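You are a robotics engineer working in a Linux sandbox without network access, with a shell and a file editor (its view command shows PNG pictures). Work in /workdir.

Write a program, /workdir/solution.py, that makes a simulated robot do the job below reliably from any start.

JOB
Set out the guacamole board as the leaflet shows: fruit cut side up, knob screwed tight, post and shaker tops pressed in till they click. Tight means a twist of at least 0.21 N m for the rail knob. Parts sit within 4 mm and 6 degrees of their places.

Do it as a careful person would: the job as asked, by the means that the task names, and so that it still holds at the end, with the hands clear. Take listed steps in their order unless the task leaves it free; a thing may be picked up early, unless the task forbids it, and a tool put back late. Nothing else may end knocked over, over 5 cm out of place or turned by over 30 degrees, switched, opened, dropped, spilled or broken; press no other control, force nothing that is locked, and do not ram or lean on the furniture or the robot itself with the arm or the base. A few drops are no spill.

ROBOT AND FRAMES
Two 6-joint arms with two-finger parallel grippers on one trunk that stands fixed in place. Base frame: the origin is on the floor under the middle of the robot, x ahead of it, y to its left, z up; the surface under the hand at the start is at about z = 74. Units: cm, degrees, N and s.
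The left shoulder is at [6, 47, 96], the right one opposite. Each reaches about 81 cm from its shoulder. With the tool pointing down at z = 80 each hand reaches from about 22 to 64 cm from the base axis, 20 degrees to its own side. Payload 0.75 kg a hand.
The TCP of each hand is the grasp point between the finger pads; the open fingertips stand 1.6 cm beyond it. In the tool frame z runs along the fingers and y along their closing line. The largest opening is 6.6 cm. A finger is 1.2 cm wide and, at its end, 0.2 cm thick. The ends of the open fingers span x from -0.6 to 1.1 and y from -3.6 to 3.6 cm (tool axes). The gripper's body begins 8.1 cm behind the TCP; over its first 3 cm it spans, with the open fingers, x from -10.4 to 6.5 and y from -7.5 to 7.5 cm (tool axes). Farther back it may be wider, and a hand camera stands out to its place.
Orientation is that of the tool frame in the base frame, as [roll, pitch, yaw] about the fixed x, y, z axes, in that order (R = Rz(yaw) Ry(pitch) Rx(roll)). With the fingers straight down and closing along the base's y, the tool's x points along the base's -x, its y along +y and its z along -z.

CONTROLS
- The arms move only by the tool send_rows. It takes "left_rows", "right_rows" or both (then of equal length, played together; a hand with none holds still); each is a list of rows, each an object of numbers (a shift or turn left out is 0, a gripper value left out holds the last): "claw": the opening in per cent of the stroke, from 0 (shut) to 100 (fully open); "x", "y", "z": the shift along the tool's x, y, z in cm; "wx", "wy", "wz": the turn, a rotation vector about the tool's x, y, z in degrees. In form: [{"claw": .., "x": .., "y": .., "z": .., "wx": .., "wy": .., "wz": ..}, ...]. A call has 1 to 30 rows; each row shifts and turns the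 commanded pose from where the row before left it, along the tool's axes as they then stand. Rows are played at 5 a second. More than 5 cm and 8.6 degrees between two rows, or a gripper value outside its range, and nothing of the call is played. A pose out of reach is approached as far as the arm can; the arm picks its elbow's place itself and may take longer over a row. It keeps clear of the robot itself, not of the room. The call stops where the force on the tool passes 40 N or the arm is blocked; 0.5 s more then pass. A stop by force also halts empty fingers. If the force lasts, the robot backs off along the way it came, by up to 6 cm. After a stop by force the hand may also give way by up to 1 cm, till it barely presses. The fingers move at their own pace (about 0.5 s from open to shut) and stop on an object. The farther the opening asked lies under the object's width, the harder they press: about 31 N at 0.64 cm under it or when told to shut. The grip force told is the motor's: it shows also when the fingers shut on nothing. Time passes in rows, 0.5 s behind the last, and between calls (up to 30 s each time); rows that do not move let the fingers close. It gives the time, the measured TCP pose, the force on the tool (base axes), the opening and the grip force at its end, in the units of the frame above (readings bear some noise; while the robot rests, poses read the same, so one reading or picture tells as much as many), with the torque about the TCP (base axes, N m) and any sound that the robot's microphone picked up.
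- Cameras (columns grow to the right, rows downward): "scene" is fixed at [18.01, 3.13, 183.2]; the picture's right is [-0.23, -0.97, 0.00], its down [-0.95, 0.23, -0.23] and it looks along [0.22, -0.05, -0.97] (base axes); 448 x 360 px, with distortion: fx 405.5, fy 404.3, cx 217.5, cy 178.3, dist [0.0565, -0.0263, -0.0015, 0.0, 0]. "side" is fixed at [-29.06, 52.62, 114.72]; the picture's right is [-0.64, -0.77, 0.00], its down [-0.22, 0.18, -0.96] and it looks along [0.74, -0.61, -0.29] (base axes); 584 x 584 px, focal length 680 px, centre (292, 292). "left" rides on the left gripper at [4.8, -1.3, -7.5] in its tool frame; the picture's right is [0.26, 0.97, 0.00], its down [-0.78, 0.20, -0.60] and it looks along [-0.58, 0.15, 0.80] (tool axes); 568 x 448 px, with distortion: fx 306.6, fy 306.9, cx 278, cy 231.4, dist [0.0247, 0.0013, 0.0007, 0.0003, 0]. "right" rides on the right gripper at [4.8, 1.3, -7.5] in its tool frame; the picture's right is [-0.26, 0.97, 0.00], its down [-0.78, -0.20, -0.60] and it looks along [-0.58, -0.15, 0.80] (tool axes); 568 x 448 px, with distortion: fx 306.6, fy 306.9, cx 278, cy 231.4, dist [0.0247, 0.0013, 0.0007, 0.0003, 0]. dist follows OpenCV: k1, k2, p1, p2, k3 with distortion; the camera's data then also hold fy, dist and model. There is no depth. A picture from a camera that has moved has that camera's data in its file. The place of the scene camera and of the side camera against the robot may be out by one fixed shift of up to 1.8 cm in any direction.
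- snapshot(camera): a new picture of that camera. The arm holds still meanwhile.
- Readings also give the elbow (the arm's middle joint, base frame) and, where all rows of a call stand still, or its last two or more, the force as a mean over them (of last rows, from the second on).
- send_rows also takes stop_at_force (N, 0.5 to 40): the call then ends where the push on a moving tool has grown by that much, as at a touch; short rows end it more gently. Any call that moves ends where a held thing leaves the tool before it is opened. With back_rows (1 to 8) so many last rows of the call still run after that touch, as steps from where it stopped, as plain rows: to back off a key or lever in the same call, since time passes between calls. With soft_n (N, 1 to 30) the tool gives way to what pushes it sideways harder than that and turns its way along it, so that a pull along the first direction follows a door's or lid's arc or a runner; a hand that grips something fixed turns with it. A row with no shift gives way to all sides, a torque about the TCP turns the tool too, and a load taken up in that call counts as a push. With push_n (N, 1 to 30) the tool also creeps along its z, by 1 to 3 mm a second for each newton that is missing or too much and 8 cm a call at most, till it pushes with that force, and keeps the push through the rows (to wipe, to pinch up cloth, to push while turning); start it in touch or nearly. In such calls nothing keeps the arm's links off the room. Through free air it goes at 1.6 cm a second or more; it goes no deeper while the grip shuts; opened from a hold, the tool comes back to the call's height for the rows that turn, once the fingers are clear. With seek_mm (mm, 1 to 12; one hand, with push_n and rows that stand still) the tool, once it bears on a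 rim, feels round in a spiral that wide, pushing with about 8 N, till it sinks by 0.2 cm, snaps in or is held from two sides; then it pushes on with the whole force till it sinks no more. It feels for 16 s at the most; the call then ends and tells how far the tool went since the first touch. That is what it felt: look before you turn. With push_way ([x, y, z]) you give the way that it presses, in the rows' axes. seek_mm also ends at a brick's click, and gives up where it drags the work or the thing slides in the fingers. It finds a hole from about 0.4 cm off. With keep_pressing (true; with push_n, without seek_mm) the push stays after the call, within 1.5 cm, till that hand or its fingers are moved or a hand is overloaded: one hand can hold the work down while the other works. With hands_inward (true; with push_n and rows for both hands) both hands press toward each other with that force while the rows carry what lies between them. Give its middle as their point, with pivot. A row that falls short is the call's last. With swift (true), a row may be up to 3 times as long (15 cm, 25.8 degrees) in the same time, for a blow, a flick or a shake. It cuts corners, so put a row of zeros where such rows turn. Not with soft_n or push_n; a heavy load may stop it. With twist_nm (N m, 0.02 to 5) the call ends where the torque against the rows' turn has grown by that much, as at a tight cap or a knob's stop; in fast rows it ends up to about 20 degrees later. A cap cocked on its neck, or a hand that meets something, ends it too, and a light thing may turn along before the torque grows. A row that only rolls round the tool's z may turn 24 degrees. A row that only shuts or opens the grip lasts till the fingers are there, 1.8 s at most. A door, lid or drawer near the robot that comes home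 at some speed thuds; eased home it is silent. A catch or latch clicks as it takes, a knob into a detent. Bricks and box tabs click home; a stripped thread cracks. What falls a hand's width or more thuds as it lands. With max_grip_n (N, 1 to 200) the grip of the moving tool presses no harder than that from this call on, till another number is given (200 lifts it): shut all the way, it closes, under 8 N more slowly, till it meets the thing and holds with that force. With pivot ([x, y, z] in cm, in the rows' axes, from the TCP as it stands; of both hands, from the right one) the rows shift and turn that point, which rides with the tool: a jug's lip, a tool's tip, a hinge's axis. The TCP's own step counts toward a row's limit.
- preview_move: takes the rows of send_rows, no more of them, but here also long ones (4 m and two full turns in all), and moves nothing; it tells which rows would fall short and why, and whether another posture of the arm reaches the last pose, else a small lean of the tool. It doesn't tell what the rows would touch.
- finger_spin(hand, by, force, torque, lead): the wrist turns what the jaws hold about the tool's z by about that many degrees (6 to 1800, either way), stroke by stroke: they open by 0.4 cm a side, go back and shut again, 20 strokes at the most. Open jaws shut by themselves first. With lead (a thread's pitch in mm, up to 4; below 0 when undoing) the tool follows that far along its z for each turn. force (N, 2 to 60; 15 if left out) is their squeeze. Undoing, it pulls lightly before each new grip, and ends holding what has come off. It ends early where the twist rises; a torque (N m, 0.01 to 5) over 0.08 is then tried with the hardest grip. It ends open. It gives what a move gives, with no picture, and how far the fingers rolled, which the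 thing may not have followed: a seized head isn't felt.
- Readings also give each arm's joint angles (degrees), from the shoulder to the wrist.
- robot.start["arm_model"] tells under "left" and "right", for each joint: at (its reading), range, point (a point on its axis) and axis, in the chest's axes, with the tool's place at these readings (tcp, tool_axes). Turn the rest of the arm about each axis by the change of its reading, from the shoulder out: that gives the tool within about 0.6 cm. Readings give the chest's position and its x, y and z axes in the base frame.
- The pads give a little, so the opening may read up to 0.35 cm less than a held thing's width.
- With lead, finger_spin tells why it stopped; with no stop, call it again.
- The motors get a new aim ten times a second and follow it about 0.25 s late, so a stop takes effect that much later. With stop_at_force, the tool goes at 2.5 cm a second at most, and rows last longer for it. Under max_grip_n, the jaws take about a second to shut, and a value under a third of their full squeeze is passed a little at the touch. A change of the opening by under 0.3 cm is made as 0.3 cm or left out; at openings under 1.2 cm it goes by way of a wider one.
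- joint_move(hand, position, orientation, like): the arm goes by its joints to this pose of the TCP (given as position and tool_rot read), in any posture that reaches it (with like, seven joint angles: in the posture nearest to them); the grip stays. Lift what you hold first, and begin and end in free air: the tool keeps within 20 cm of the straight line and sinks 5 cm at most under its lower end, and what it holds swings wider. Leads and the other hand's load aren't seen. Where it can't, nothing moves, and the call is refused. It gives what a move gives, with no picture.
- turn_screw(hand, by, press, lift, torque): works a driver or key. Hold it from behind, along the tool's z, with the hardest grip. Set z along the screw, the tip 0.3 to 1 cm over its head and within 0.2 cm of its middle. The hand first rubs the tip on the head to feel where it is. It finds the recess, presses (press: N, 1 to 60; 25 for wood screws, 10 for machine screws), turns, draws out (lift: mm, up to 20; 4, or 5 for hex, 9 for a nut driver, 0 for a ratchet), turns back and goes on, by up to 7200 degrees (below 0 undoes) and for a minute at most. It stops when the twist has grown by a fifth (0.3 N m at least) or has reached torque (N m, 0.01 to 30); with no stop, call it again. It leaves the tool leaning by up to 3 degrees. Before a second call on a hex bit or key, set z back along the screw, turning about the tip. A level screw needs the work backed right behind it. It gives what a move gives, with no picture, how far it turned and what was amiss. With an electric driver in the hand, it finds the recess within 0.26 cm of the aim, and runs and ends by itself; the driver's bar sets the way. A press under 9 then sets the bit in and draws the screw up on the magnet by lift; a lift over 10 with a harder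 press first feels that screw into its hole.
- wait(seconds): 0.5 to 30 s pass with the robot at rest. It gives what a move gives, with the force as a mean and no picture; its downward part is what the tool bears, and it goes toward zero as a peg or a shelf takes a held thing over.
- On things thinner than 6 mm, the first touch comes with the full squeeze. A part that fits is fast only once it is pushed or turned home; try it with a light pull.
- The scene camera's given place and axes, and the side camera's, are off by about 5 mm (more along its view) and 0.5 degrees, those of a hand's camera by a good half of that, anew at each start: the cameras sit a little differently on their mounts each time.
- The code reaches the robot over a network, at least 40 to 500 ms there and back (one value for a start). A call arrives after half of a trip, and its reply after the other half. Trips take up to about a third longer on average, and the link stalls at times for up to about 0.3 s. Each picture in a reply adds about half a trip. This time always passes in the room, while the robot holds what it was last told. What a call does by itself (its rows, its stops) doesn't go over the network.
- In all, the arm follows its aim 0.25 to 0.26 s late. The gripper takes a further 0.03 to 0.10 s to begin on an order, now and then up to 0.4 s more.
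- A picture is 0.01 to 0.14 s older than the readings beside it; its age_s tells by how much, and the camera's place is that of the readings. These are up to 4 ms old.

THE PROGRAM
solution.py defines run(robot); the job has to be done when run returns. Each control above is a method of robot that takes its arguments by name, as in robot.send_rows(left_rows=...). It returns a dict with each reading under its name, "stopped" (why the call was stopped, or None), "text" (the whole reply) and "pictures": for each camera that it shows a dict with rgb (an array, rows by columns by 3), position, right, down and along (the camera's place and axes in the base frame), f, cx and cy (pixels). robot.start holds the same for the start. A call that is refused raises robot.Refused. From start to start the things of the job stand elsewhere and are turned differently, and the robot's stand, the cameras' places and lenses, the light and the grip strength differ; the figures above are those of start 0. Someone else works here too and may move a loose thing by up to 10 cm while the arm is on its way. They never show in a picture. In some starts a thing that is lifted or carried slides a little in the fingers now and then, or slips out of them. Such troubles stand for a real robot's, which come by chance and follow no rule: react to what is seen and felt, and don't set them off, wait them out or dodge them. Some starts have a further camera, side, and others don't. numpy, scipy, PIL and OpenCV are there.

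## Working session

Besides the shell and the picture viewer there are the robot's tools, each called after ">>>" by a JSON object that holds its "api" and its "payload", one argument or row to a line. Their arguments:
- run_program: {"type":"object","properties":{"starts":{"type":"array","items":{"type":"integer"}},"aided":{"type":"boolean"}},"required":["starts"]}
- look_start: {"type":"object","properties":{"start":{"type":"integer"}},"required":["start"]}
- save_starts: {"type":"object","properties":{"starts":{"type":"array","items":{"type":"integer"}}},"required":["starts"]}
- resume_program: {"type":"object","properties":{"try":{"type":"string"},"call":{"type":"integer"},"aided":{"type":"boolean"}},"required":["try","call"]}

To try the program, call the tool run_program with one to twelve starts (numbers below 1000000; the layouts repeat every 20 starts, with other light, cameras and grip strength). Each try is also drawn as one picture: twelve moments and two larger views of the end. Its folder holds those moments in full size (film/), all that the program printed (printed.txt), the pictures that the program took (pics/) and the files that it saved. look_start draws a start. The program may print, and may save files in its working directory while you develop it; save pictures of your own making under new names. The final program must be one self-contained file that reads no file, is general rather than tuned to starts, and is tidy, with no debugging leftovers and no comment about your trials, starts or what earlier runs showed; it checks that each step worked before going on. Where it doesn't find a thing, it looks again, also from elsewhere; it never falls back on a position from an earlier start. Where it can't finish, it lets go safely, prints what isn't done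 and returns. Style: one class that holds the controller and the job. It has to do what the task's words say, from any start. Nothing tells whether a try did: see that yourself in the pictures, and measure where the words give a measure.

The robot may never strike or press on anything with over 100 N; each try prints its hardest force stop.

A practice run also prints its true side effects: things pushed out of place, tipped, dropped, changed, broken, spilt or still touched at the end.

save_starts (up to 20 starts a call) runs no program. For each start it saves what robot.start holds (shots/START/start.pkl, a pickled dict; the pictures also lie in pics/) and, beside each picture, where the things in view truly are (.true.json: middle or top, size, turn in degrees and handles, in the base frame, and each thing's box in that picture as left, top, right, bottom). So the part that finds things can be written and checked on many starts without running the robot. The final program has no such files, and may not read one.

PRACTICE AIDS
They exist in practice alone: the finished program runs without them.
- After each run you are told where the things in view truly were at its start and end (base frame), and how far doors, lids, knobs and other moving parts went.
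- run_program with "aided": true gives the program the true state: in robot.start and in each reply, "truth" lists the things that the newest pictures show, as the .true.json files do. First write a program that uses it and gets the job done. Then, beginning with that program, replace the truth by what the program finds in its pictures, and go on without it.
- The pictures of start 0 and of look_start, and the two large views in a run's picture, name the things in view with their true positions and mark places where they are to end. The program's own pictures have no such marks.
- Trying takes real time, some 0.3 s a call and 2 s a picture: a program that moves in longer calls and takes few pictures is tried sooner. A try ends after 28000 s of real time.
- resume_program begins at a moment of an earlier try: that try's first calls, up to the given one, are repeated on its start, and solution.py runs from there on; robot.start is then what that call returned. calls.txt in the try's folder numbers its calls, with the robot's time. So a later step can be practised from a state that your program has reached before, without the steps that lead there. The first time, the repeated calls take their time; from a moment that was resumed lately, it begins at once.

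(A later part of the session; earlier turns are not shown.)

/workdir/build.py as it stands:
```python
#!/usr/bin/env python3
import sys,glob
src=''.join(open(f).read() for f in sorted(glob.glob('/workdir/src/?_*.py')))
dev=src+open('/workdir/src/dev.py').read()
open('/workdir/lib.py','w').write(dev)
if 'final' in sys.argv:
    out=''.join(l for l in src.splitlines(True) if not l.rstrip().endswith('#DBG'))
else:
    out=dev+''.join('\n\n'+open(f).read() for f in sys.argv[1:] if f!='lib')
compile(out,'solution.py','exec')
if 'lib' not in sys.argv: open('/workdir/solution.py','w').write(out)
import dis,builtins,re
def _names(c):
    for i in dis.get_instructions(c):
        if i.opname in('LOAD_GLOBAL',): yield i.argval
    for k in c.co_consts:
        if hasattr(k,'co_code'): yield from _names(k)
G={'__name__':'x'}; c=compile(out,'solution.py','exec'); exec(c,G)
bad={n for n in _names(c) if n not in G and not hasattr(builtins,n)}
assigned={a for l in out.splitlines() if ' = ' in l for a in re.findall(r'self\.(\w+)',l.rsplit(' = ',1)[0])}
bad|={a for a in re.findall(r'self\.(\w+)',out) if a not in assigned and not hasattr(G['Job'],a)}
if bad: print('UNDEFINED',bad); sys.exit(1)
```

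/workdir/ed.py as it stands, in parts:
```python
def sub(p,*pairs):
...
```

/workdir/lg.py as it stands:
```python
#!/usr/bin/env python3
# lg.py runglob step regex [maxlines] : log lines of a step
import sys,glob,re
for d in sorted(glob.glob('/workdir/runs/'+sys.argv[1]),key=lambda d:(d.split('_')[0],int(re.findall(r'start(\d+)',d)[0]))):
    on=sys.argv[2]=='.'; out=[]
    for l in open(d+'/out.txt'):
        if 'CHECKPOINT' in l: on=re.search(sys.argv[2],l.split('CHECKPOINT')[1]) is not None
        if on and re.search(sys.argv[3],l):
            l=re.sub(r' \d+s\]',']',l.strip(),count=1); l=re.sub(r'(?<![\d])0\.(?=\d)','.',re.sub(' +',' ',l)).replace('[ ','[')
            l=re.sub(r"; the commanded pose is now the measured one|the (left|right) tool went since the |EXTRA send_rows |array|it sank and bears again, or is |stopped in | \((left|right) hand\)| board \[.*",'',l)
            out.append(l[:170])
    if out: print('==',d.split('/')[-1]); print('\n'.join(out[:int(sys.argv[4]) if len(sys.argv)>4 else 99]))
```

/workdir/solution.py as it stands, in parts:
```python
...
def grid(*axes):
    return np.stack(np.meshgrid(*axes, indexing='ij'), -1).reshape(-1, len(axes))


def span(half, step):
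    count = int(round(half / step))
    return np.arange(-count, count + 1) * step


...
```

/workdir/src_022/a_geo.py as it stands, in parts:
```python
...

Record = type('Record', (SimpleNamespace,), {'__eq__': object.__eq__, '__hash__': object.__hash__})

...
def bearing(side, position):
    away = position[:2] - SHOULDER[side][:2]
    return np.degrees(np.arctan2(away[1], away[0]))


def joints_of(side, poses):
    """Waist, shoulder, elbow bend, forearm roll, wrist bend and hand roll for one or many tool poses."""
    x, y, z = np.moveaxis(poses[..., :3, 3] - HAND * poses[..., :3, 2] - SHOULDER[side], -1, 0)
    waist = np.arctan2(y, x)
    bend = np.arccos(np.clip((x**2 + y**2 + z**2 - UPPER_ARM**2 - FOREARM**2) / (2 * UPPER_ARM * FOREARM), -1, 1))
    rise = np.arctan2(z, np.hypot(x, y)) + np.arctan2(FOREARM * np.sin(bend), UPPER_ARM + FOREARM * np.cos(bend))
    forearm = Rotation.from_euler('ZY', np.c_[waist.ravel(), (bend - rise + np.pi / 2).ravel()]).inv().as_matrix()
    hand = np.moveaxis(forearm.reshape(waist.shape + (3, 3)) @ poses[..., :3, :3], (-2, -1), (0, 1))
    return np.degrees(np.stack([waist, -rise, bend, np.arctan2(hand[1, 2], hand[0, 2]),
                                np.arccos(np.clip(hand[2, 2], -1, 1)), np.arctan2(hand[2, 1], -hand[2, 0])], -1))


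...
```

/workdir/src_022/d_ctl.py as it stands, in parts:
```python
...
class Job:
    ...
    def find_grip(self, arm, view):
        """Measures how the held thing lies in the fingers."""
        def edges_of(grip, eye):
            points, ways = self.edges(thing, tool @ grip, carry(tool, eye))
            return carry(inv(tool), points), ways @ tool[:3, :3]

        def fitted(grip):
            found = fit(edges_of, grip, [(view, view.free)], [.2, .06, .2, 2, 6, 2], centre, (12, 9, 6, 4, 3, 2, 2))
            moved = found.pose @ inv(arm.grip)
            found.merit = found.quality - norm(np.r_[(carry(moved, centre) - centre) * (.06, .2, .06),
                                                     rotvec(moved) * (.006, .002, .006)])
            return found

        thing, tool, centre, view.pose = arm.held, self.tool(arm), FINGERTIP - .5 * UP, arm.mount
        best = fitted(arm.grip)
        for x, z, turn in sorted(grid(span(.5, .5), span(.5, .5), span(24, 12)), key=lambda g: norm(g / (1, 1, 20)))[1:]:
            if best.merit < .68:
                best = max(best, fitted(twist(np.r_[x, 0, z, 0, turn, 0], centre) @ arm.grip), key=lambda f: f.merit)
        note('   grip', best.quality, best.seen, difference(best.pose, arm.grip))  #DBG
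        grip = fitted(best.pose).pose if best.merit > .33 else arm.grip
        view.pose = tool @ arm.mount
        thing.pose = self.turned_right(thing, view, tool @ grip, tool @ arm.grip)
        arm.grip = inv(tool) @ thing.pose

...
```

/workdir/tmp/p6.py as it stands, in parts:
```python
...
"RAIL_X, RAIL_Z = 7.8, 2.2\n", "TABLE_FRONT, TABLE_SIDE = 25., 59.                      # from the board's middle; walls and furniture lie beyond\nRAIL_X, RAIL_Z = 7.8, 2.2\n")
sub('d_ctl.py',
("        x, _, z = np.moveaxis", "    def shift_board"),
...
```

```bash
cd /workdir && cat src/h_job.py
```

```text
    # ------------------------------------------------------------ the job

    def sits(self, thing, aside=.35, above=.35, degrees=5):
        """Whether a thing is known to be in its place, within some limits."""
        if thing.pose is None:
            return False
        pose = inv(self.board() @ thing.place) @ thing.pose
        turn = abs(wrap(yaw_of(pose), thing.shape.period)) if thing.shape.period else 0
        return norm(pose[:2, 3]) < aside and pose[2, 3] < above and max(tilt_of(pose), turn) < degrees

    def inspect(self, thing):
        """Measures a thing from two sides; if it is gone, it counts as lost."""
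        if thing.pose is not None:
            if not self.refind(thing, self.look_round(thing, middle_of(thing.shape, thing.pose), 45, 20, 2)):
                thing.bad_sightings.append(thing.pose[:3, 3])
                self.lose(thing)

    def carry_leg(self, thing, leg):
        """Takes a thing to its place or to a stopover. True if it is seen to stand there."""
        arm, seated, seat = leg.arm, self.sits(thing), self.seat_cup if thing.shape is CUP else self.seat
        ahead = unit(-(leg.target @ leg.grasp)[:3, 0] * (1, 1, 0))      # the way in which the camera tells least
        asides = (-.15, -.45, -.15, .15) if thing.shape is MORTAR else (0, 0, .22, -.22)
        self.pick(thing, leg)
        if not leg.final:
            self.set_down(arm, leg.target)
        elif seated or any(seat(arm, leg.target, aside * ahead) for aside in asides):
            if thing in (self.catch, self.rail) and self.can_press(arm):
                self.press_home(arm)
            if thing is self.catch and not thing.clicked:
                thing.bad_grips.append(self.tool(arm))
            self.let_go(arm)
        else:
            raise InterruptedError(f'the {thing.name} did not go in')
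        seen = self.refind(thing, [self.look(arm)])
        note('  SET', thing.name, leg.final, seen, difference(inv(self.board()) @ thing.pose, leg.target)); note_truth(self, thing)  #DBG
        return seen and (self.sits(thing) or not leg.final)

    def back_out(self, arm):
        """Gets a hand clear after a mishap. What it holds goes back, as upright as there is room for, or else down."""
        for share in (0, 0, .5, 1):
            with suppress(InterruptedError):
                self.rise(arm, 3)
                if arm.held:
                    shape, slip = arm.held.shape, difference(arm.picked_at @ arm.grip, arm.origin)
                    pose = twist(share * slip * (0, 0, 0, 1, 1, 1), middle_of(shape, arm.origin)) @ arm.origin
                    pose = shifted(pose, (lowest(shape, arm.origin) - lowest(shape, pose)) * UP)
                    self.set_down(arm, inv(self.board()) @ pose)
                return
        if arm.held:
            self.rise(arm, self.intrusion(self.relief(arm.held), arm.held.pose[None], arm.held.shape.points)[0, 0], 1)
            self.let_go(arm)

    def bring(self, thing):
        """Brings a thing to its place, with new grips and new looks as needed. True once it is seen to sit there."""
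        stumped = False
        for tries_left in range(9, -1, -1):
            if thing.pose is None and not self.hunt(thing):
                return False
            if self.sits(thing) and (thing.clicked or thing is not self.catch):
                return True
            if not tries_left or self.reading['time'] > PATIENCE:
                return False
            if thing.shape is MORTAR:
                self.find_feet(thing)
            elif thing.shape in (CUP, POT) and tilt_of(thing.pose) > 45:
                self.find_mouth(thing)
            if thing.pose is None:
                continue
            note_truth(self, thing); note('   believed', (inv(self.board()) @ thing.pose)[:3, 3], yaw_of(inv(self.board()) @ thing.pose), tilt_of(thing.pose))  #DBG
            leg = self.plan(thing)
            if leg is None and stumped:
                return False
            if leg is None:
                self.inspect(thing)
                stumped = thing.pose is not None
                continue
            note('LEG', thing.name, leg.arm.side, leg.final, 'lean', np.degrees(np.arcsin(-leg.grasp[2, 0])), np.array(leg.costs))  #DBG
            planned = thing.pose @ leg.grasp
            try:
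                if self.carry_leg(thing, leg):
                    continue
            except InterruptedError as trouble:
                print(f'Trying again: {trouble}.')
                note('TROUBLE', trouble)  #DBG
                carried = leg.arm.held
                thing.bad_grips.append(self.board() @ leg.target @ leg.grasp if carried else planned)
                self.back_out(leg.arm)
                if carried:
                    self.doubt += .005 * FIRST_DOUBT
                    self.tour(leg.arm, VIEWPOINTS[:2])
            self.inspect(thing)
        return False

    def stroke_for(self, knob):
        """The arm and the tool poses (in the knob's frame) of the longest easy clockwise turn about the knob."""
        grasps, relief, strokes = grasps_of(KNOB)[0], self.relief(knob, self.post), []
        for arm in self.arms:
            costs = self.grasp_costs(arm, knob, knob.pose, relief)
            worst = costs
            for count in range(1, 13):
                worst = np.maximum(worst, np.roll(costs, count, 1))
                hold, side = np.unravel_index(worst.argmin(), worst.shape)
                strokes.append((worst.min() + 30 / count, arm, grasps[hold, side], 10 * count))
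        return min(strokes, key=lambda stroke: stroke[0])[1:]

    def screw(self, knob):
        """Runs the knob down with a light grip, and tightens it with a firm one. True once it holds against that."""
        def turned(angle):
            return self.board() @ level((RAIL_X, 0, height), -angle) @ grasp

        def stroke(grip, step, limit):
            """One turn, and back with open fingers. True if the knob resisted with the limit's twist."""
            angles = np.linspace(0, sweep_angle, int(sweep_angle / step) + 2)[1:31]
            self.jaws(arm, 0, max_grip_n=grip)
            if self.width(arm) < 2.3:
                self.jaws(arm, 5)
                return False
            self.follow(arm, [shifted(turned(angle), -.4 * UP) for angle in angles], twist_nm=limit)
            resisted = 'torque' in str(self.stopped) or self.reading[arm.side + '_torque'][2] > limit
            reached = -yaw_of(self.tool(arm) @ inv(turned(0)))
            note('   turned', grip, resisted, reached, difference(turned(reached), self.tool(arm))[:3], self.width(arm), self.reading[arm.side + '_torque'], self.reading[arm.side + '_contact_force'])  #DBG
            if resisted and limit == TIGHT:
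                self.press_home(arm)
            self.jaws(arm, 5)
            self.follow(arm, [turned(angle) for angle in np.linspace(reached, 0, 3 + int(abs(reached) / 7.5))[1:]])
            return resisted

        height, seat, knob.pose = knob.place[2, 3], RAIL_Z + RAIL.height, self.board() @ knob.place
        arm, grasp, sweep_angle = self.stroke_for(knob)
        note('STROKE', arm.side, sweep_angle, 'lean', np.degrees(np.arcsin(-grasp[2, 0])))  #DBG
        self.park(self.arms[arm is self.left])
        self.travel(arm, shifted(turned(0), 3 * UP), 5)
        self.move(arm, turned(0), pace=1.5)
        firm, held_firm = False, 0
        for count in range(45):
            view = self.look(arm)
            found = self.measure(knob, [view], self.board() @ level((RAIL_X, 0, height)), [.05, .05, .3, 1, 1, 1],
                                 (9, 6, 4, 3, 2, 2))
            knob.pose = found.pose
            height = np.clip(knob.pose[2, 3] - TABLE - THICKNESS, seat, knob.place[2, 3] + .15)
            note('  knob', found.quality, (inv(self.board()) @ knob.pose)[:3, 3]); note_truth(self, knob); trace_things(self, view)  #DBG
            if held_firm == 2 or found.quality < .2:
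                break
            resisted = stroke(200, 3, TIGHT) if firm else stroke(16, 7.5, SNUG)
            held_firm = held_firm + 1 if firm and resisted else 0
            firm = resisted or count > 30
        self.rise(arm, 4.5)
        return held_firm == 2 and height < seat + .45

    def press_post(self):
        """Presses the post home again by the knob's top. True if it clicks, or if the rail is seen to lie low."""
        relief, pose = self.relief(self.knob, self.post), self.board() @ level((RAIL_X, 0, RAIL_Z + RAIL.height))
        costs = {arm: self.grasp_costs(arm, self.knob, pose, relief) for arm in self.arms}
        arm = min(costs, key=lambda arm: costs[arm].min())
        tool = pose @ grasps_of(KNOB)[0].reshape(-1, 4, 4)[costs[arm].argmin()]
        tip = FINGERTIP + (np.clip(-4 * tool[2, 0], -.5, .5), 0, 0)
        self.park(self.arms[arm is self.left])
        self.travel(arm, shifted(tool, carry(pose, (KNOB.height + 1.5) * UP) - carry(tool, tip)), 0)
        self.look(arm)
        top = carry(self.board(), (RAIL_X, 0, RAIL_Z + RAIL.height + KNOB.height))
        self.settle(arm, tip, top, .2)
        self.lower(arm, tip, top[2] - .2)
        note('  on knob', carry(self.tool(arm), tip) - top, tool[2, 0])  #DBG
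        self.press(arm, 26)
        if not self.post.clicked:
            self.press(arm, 32)
        note('  on knob', carry(self.tool(arm), tip) - top); self.look(arm); note_truth(self, self.rail)  #DBG
        self.rise(arm, 4.5)
        if not self.post.clicked:
            self.refind(self.rail, self.look_round(self.rail, pose[:3, 3], 40, 22, 2))
            self.post.clicked = self.sits(self.rail, above=.25)
            note('  RAIL', difference(inv(self.board()) @ self.rail.pose, self.rail.place)); note_truth(self, self.rail)  #DBG
        return self.post.clicked

    def do_step(self, thing):
        """One step of the leaflet. True if it is seen, heard or felt to be done."""
        self.catch = thing if thing.shape is TOP else self.post
        if thing is self.post and self.knob.done:
            return self.press_post()
        self.glance()
        if thing is not self.knob:
            return self.bring(thing)
        for _ in range(2):
            if not self.bring(thing):
                break
            checkpoint(self, 'screw')  #DBG
            if self.screw(thing):
                return True
            self.inspect(thing)
        return False

    def attempt(self, thing):
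        checkpoint(self, thing.name)  #DBG
        try:
            thing.done = self.do_step(thing)
        except InterruptedError as trouble:
            print(f'The {thing.name} has to wait: {trouble}.')
            note('WAIT', trouble)  #DBG
            thing.done = False
            for arm in self.arms:
                self.back_out(arm)
        note('DONE', thing.name, thing.done)  #DBG

    def work(self):
        """Goes through the steps that are left; each waits for the one that it builds on.

        A cup that rubs on the rail may lever the post out of its catch, so that is pressed again after the cups.
        """
        left = [thing for thing in self.steps if not thing.done]
        last_cup = [thing for thing in left if thing.shape is CUP][-1:]
        for thing in left:
            if (thing.base is None or thing.base.done) and self.reading['time'] < PATIENCE:
                self.attempt(thing)
                if self.knob.done and (thing in last_cup or not self.post.clicked):
                    self.attempt(self.post)

    def review(self):
        """Looks the board over from both sides; a part that no longer sits in its place counts as not done."""
        views = []
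        for y in (11, 4, -4, -11):
            views += self.look_round(None, carry(self.board(), (0, y, 3)), 55, 27, 2)
        views = [view for view in views if view.anchored]
        for thing in self.steps[::-1]:
            if thing.done and not any(other.done and other.base is thing for other in self.steps):
                limits = .36 if thing.shape is CUP else .45, .6, 8
                if not (self.refind(thing, views) and self.sits(thing, *limits)):
                    note('REVIEW?', thing.name, difference(inv(self.board()) @ thing.pose, thing.place))  #DBG
                    self.inspect(thing)
                    thing.done = self.sits(thing, *limits)
                if thing.pose is not None: note('REVIEW', thing.name, thing.done, difference(inv(self.board()) @ thing.pose, thing.place)); note_truth(self, thing)  #DBG

    def run(self):
        try:
            if self.scene_pose is not None: self.survey = lambda: 0  #DBG
            self.survey()
            for _ in range(3):
                self.work()
                checkpoint(self, 'review')  #DBG
                self.review()
                if all(thing.done for thing in self.steps) or self.reading['time'] > PATIENCE:
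                    break
        except InterruptedError as trouble:
            print(f'Giving up: {trouble}.')
        for arm in self.arms:
            with suppress(InterruptedError):
                if arm.held:
                    self.back_out(arm)
                self.park(arm)
        left = [thing.name for thing in self.steps if not thing.done]
        print('Not done: ' + ', '.join(left) + '.' if left else 'The board is set out.')


def run(robot):
    Job(robot).run()
```

```bash
cd /workdir && ./build.py final && wc solution.py && grep -nE 'note\b|note_|trace_|checkpoint|DBG' solution.py; awk 'length>120{print FILENAME": "FNR": "length}' solution.py; python -m pyflakes solution.py 2>&1 | head; python -m pycodestyle --max-line-length=120 solution.py 2>&1 | head -20; cat runs/022_start141/printed.txt | head -60
```

```text
 1744 11355 94784 solution.py
solution.py: 884: 121
python3.13: No module named pyflakes
python3.13: No module named pycodestyle
The board is set out.
```

```bash
cd /workdir && ./lg.py '022*' review 'TRUTH' 400 | head -60
```

```text
== 022_start141
[667] TRUTH halved avocado [-7.78 11.31 .35] foot -1.05 yaw 180.00 tilt 1
[667] TRUTH halved avocado [-.66 11.28 .35] foot -1.05 yaw 177.00 tilt 0
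[667] TRUTH halved lime [-8.22 -14.73 .35] foot -1.05 yaw -76.00 tilt 0
[667] TRUTH halved lime [-8.28 -8.81 .35] foot -1.05 yaw -64.00 tilt 0
[667] TRUTH stone pestle [1.53 -6.43 2.45] foot -1.05 yaw -22.00 tilt 0
[667] TRUTH stone mortar [-4.22 -.09 1.85] foot -1.05 yaw 119.00 tilt 0
[667] TRUTH chili cup [7.71 -10.9 2.55] foot -.05 yaw 119.00 tilt 0
[667] TRUTH cilantro cup [7.77 -4.69 2.55] foot -.05 yaw -16.00 tilt 0
[667] TRUTH tomato cup [7.87 4.63 2.55] foot -.05 yaw 2.00 tilt 0
[667] TRUTH onion cup [7.94 10.94 2.55] foot -.05 yaw -42.00 tilt 0
== 022_start143
[656] TRUTH halved avocado [-8.2 11.37 .35] foot -1.05 yaw 181.00 tilt 0
[656] TRUTH halved avocado [-.81 11.21 .35] foot -1.05 yaw 181.00 tilt 0
[656] TRUTH halved lime [-8.22 -14.63 .35] foot -1.05 yaw 197.00 tilt 0
[656] TRUTH halved lime [-8.37 -8.83 .35] foot -1.05 yaw -3.00 tilt 0
[656] TRUTH stone pestle [1.45 -6.41 2.45] foot -1.05 yaw -29.00 tilt 0
[656] TRUTH stone mortar [-4.2 .14 1.85] foot -1.05 yaw 240.00 tilt 0
[656] TRUTH chili cup [7.71 -10.97 2.55] foot -.05 yaw -27.00 tilt 0
[656] TRUTH cilantro cup [7.76 -4.77 2.55] foot -.05 yaw -24.00 tilt 0
[656] TRUTH tomato cup [7.84 4.63 2.55] foot -.05 yaw 262.00 tilt 0
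[656] TRUTH onion cup [7.79 10.83 2.55] foot -.05 yaw 141.00 tilt 0
== 022_start144
[718] TRUTH halved avocado [-7.83 11.2 .35] foot -1.05 yaw 182.00 tilt 1
[718] TRUTH halved avocado [-.72 11.16 .35] foot -1.05 yaw 180.00 tilt 1
[718] TRUTH halved lime [-8.1 -14.53 .35] foot -1.05 yaw 124.00 tilt 1
[718] TRUTH halved lime [-8.35 -8.81 .35] foot -1.05 yaw 13.00 tilt 0
[718] TRUTH stone pestle [1.51 -6.4 2.45] foot -1.05 yaw -17.00 tilt 0
[718] TRUTH stone mortar [-4.1 .15 1.85] foot -1.05 yaw .00 tilt 0
[718] TRUTH chili cup [7.65 -10.89 2.55] foot -.05 yaw 19.00 tilt 0
[718] TRUTH cilantro cup [7.73 -4.68 2.55] foot -.05 yaw 18.00 tilt 0
[718] TRUTH tomato cup [7.8 4.73 2.55] foot -.05 yaw 261.00 tilt 0
[718] TRUTH onion cup [7.88 10.84 2.55] foot -.05 yaw -71.00 tilt 0
== 022_start145
[693] TRUTH halved avocado [-7.99 11.36 .35] foot -1.05 yaw 181.00 tilt 0
[693] TRUTH halved avocado [-.78 11.58 .35] foot -1.05 yaw 180.00 tilt 0
[693] TRUTH halved lime [-8.19 -14.65 .35] foot -1.05 yaw -12.00 tilt 0
[693] TRUTH halved lime [-8.38 -8.84 .35] foot -1.05 yaw 235.00 tilt 0
[693] TRUTH stone pestle [1.55 -6.39 2.45] foot -1.05 yaw -19.00 tilt 0
[693] TRUTH stone mortar [-4.21 -.06 1.85] foot -1.05 yaw -1.00 tilt 0
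[693] TRUTH chili cup [7.85 -10.87 2.55] foot -.05 yaw 123.00 tilt 0
[693] TRUTH cilantro cup [7.72 -4.66 2.55] foot -.05 yaw -14.00 tilt 0
[693] TRUTH tomato cup [7.82 4.78 2.55] foot -.05 yaw 61.00 tilt 0
[693] TRUTH onion cup [7.8 11. 2.55] foot -.05 yaw 101.00 tilt 0
== 022_start146
[775] TRUTH halved avocado [-8.16 11.18 .35] foot -1.15 yaw 181.00 tilt 2
[775] TRUTH halved avocado [-.96 11.22 .35] foot -1.05 yaw 181.00 tilt 0
[775] TRUTH halved lime [-8.21 -14.73 .35] foot -1.05 yaw 105.00 tilt 0
[775] TRUTH halved lime [-8.09 -8.83 .35] foot -1.05 yaw 126.00 tilt 0
[775] TRUTH stone pestle [1.67 -6.34 2.45] foot -1.05 yaw 159.00 tilt 0
[775] TRUTH stone mortar [-4.2 .09 1.85] foot -1.05 yaw 241.00 tilt 0
[775] TRUTH chili cup [7.97 -10.77 2.55] foot -.05 yaw 146.00 tilt 0
[775] TRUTH cilantro cup [7.9 -4.67 2.55] foot -.05 yaw 69.00 tilt 0
[775] TRUTH tomato cup [7.7 4.74 2.55] foot -.05 yaw -8.00 tilt 0
[775] TRUTH onion cup [7.53 10.94 2.55] foot -.05 yaw 47.00 tilt 0
== 022_start150
[662] TRUTH halved avocado [-7.96 11.23 .35] foot -1.05 yaw 179.00 tilt 1
[662] TRUTH halved avocado [-.63 11.3 .35] foot -1.05 yaw 179.00 tilt 0
[662] TRUTH halved lime [-8.41 -14.83 .35] foot -1.05 yaw 138.00 tilt 0
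[662] TRUTH halved lime [-8.28 -8.72 .35] foot -1.05 yaw 239.00 tilt 0
```

```bash
cd /workdir && cat > err.py <<'EOF'
import sys,glob,pickle,numpy as np
P={'onion':[(7.8,10.9)],'tomato':[(7.8,4.7)],'cilantro':[(7.8,-4.7)],'chili':[(7.8,-10.9)],'mortar':[(-4.2,0)],'pestle':[(1.6,-6.4)],
'salt':[(-2.2,-10)],'pepper':[(-2.2,-15)],'lime':[(-8.2,-8.8),(-8.2,-14.8)],'avocado':[(-.8,11.25),(-8,11.25)],'rail':[(7.8,0)],'post':[(7.8,0)]}
import re
for d in sorted(glob.glob('/workdir/runs/'+sys.argv[1])):
    L=open(d+'/out.txt').read().split('CHECKPOINT review')[-1]
    out=[]
    for m in re.finditer(r'TRUTH (.*?) \[(.*?)\] foot (\S+) yaw (\S+) tilt (\S+)',L):
        k=[k for k in P if k in m[1]][0]; p=np.array(m[2].split(),float)
        e=min(np.hypot(*(p[:2]-q)) for q in np.array(P[k]))
        y=float(m[4]); dy=(y-180 if k=='avocado' else (y+60)%120-60 if k=='mortar' else 0); dy=(dy+180)%360-180
        out.append((e,k,dy,int(m[5])))
    w=max(out); print(d[-8:],'worst',w[1],round(w[0],2),'yaw',max(abs(o[2]) for o in out),'tilt',max(o[3] for o in out))
EOF
python err.py '022*'; sed -n 884p solution.py
```

```text
start141 worst avocado 0.23 yaw 3.0 tilt 1
start143 worst avocado 0.23 yaw 1.0 tilt 0
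start144 worst lime 0.29 yaw 2.0 tilt 1
start145 worst avocado 0.33 yaw 1.0 tilt 0
start146 worst onion 0.27 yaw 1.0 tilt 2
start150 worst lime 0.21 yaw 2.0 tilt 1
start151 worst avocado 0.23 yaw 2.0 tilt 0
start152 worst lime 0.22 yaw 0.0 tilt 3
start154 worst onion 0.21 yaw 1.0 tilt 0
start155 worst lime 0.24 yaw 1.0 tilt 1
start157 worst avocado 0.23 yaw 2.0 tilt 0
start158 worst lime 0.15 yaw 3.0 tilt 0
        for x, z, turn in sorted(grid(span(.5, .5), span(.5, .5), span(24, 12)), key=lambda g: norm(g / (1, 1, 20)))[1:]:
```

View /workdir/runs/022_start154/film.png

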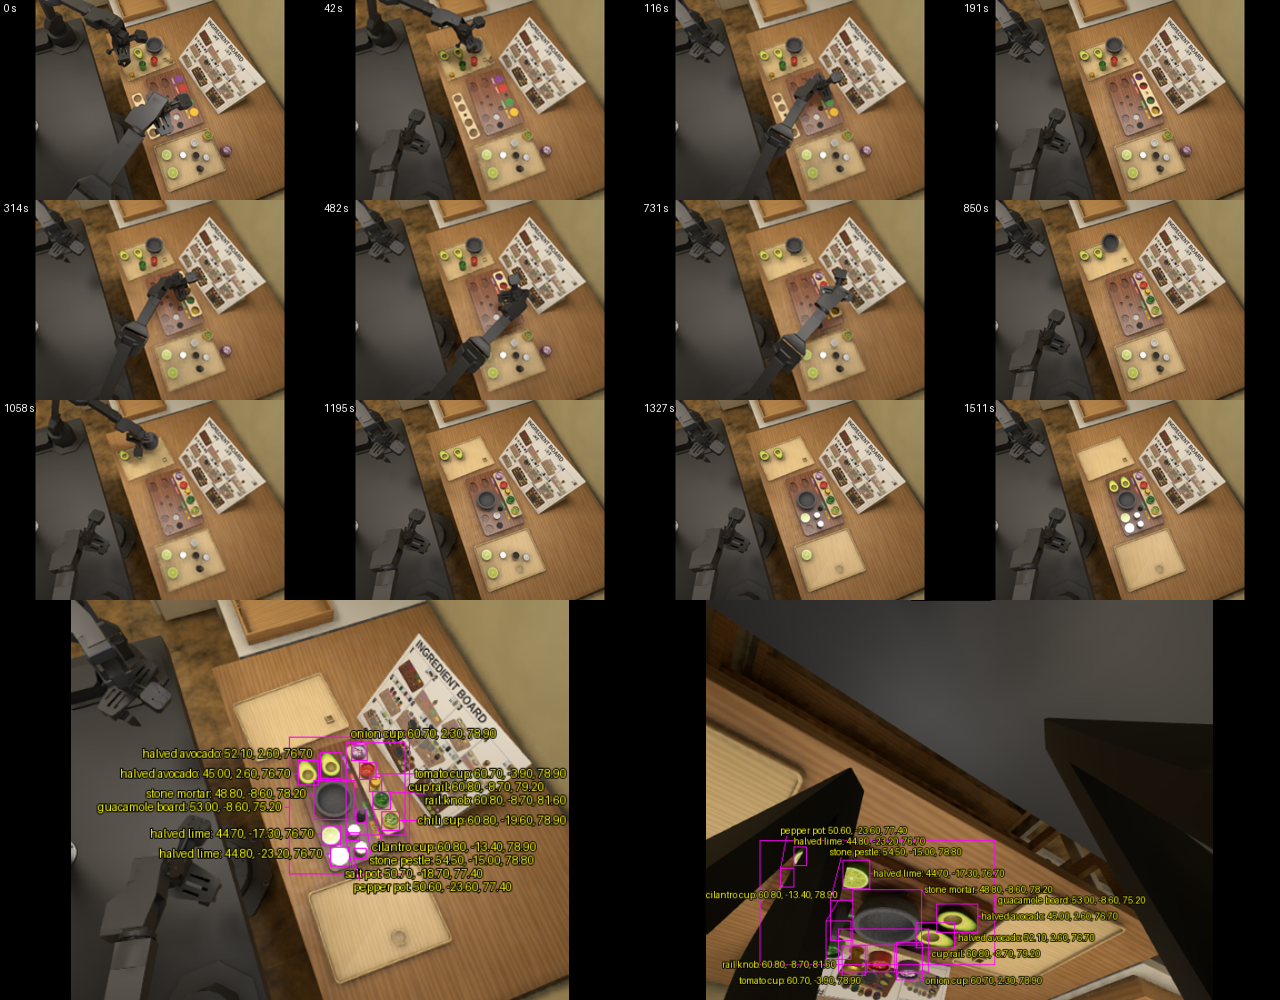

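```bash
cd /workdir && cat ed.py && python - <<'EOF'
from ed import sub
sub('d_ctl.py',
"""        best = fitted(arm.grip)
        for x, z, turn in sorted(grid(span(.5, .5), span(.5, .5), span(24, 12)), key=lambda g: norm(g / (1, 1, 20)))[1:]:
""",
"""        best, slips = fitted(arm.grip), grid(span(.5, .5), span(.5, .5), span(24, 12))
        for x, z, turn in sorted(slips, key=lambda slip: norm(slip / (1, 1, 20)))[1:]:
""")
EOF
./build.py final && python - <<'EOF'
import ast,re,collections
src=open('/workdir/solution.py').read()
t=ast.parse(src)
words=collections.Counter(re.findall(r'\w+',src))
names=set()
for n in ast.walk(t):
    if isinstance(n,(ast.FunctionDef,ast.ClassDef)): names.add(n.name)
    if isinstance(n,ast.Name) and isinstance(n.ctx,ast.Store): names.add(n.id)
    if isinstance(n,ast.keyword) and n.arg: names.add(n.arg)
    if isinstance(n,ast.Attribute) and isinstance(n.ctx,ast.Store): names.add(n.attr)
print('once:',[n for n in names if words[n]<2])
# unused locals / args
for f in ast.walk(t):
    if isinstance(f,ast.FunctionDef):
        st={n.id for n in ast.walk(f) if isinstance(n,ast.Name) and isinstance(n.ctx,ast.Store)}|{a.arg for a in f.args.args}
        ld={n.id for n in ast.walk(f) if isinstance(n,ast.Name) and isinstance(n.ctx,ast.Load)}
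        u=st-ld-{'_'}
        if u: print(f.name,u)
L=src.split('\n')
for i,l in enumerate(L):
    if len(l)>120 or l!=l.rstrip(): print('line',i+1,len(l))
    if re.match(r'(def|class|# ---)',l) and i>3 and not (L[i-1]=='' and (L[i-2]=='' or L[i-2].startswith('# ---'))): print('blank',i+1,l)
    if re.match(r'    (def|# ---|@)',l) and L[i-1].strip() and not L[i-1].strip().startswith(('@','"""')) and not L[i-1].endswith('"""'): print('blank',i+1,l)
print(repr(src[-60:]))
EOF
```

```text
def sub(p,*pairs):
    p='/workdir/src/'+p; s=open(p).read()
    for a,b in zip(pairs[::2],pairs[1::2]):
        if isinstance(a,tuple):
            i=s.index(a[0]); j=s.index(a[1],i+1) if a[1] else len(s); s=s[:i]+b+s[j:]
        else:
            assert s.count(a)==1,(p,a,s.count(a)); s=s.replace(a,b)
    open(p,'w').write(s)
once: ['indexing', 'orientation', 'bearing', '__init__', 'push_way', 'twist_nm', 'seek_mm', 'push_n', 'borderMode']
blank 404 # ---------------------------------------------------------------- pictures
" board is set out.')\n\n\ndef run(robot):\n    Job(robot).run()\n"
```

```bash
cd /workdir && sed -n 398,406p solution.py; grep -n 'bearing' -r src cal/*.py *.py | grep -v '^lib.py\|^solution.py' | head; tail -c 100 src/b_shape.py | od -c | tail -3
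```

```text
    return carry(pose, shape.corners)[:, 2].min()


def middle_of(shape, pose):
    return carry(pose, (0, 0, shape.height / 2))

# ---------------------------------------------------------------- pictures

COLOUR_MIX = np.float32([[1 / 3, 1 / 3, 1 / 3], [1.2, -1.2, 0], [.4, .4, -.8]]).T
src/a_geo.py:91:def bearing(side, position):
exp.py:3:    p=np.array([50,-12,95.]); g=tool_pose(p,bearing('right',p),25); j.move(a,g); j.rest(a)
0000120   s   h   a   p   e   .   h   e   i   g   h   t       /       2
0000140   )   )  \n  \n
0000144
```

```bash
cd /workdir && python - <<'EOF'
from ed import sub
sub('a_geo.py',("def bearing(side, position):","def joints_of("),"",
"Record = type(","# A plain bag of attributes that equals only itself.\nRecord = type(")
open('/workdir/src/b_shape.py','a').write('\n')
EOF
./build.py final && sed -n 1,26p solution.py && awk 'length>120' solution.py; grep -c DBG solution.py; cp -r src src_023
```

```text
"""Sets out the guacamole board as its leaflet shows.

Every part has a small solid model whose outline is fitted to the pictures. The board's own
markings tell where the hands truly are, and the fingers' edges where their cameras sit.
Lengths are in cm, angles in degrees, poses are 4 x 4 matrices in the base frame.
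"""
import re
from contextlib import suppress
from itertools import groupby, product
from types import SimpleNamespace

import cv2
import numpy as np
from numpy.linalg import inv, norm
from scipy.spatial.transform import Rotation

# A plain bag of attributes that equals only itself.
Record = type('Record', (SimpleNamespace,), {'__eq__': object.__eq__, '__hash__': object.__hash__})

UP = np.array([0., 0., 1.])
SHOULDER = {'left': np.array([6., 47., 96.]), 'right': np.array([6., -47., 96.])}
UPPER_ARM, FOREARM, HAND = 30.594, 30., 20.
STROKE = 6.6


# ---------------------------------------------------------------- poses and arm kinematics
0
```

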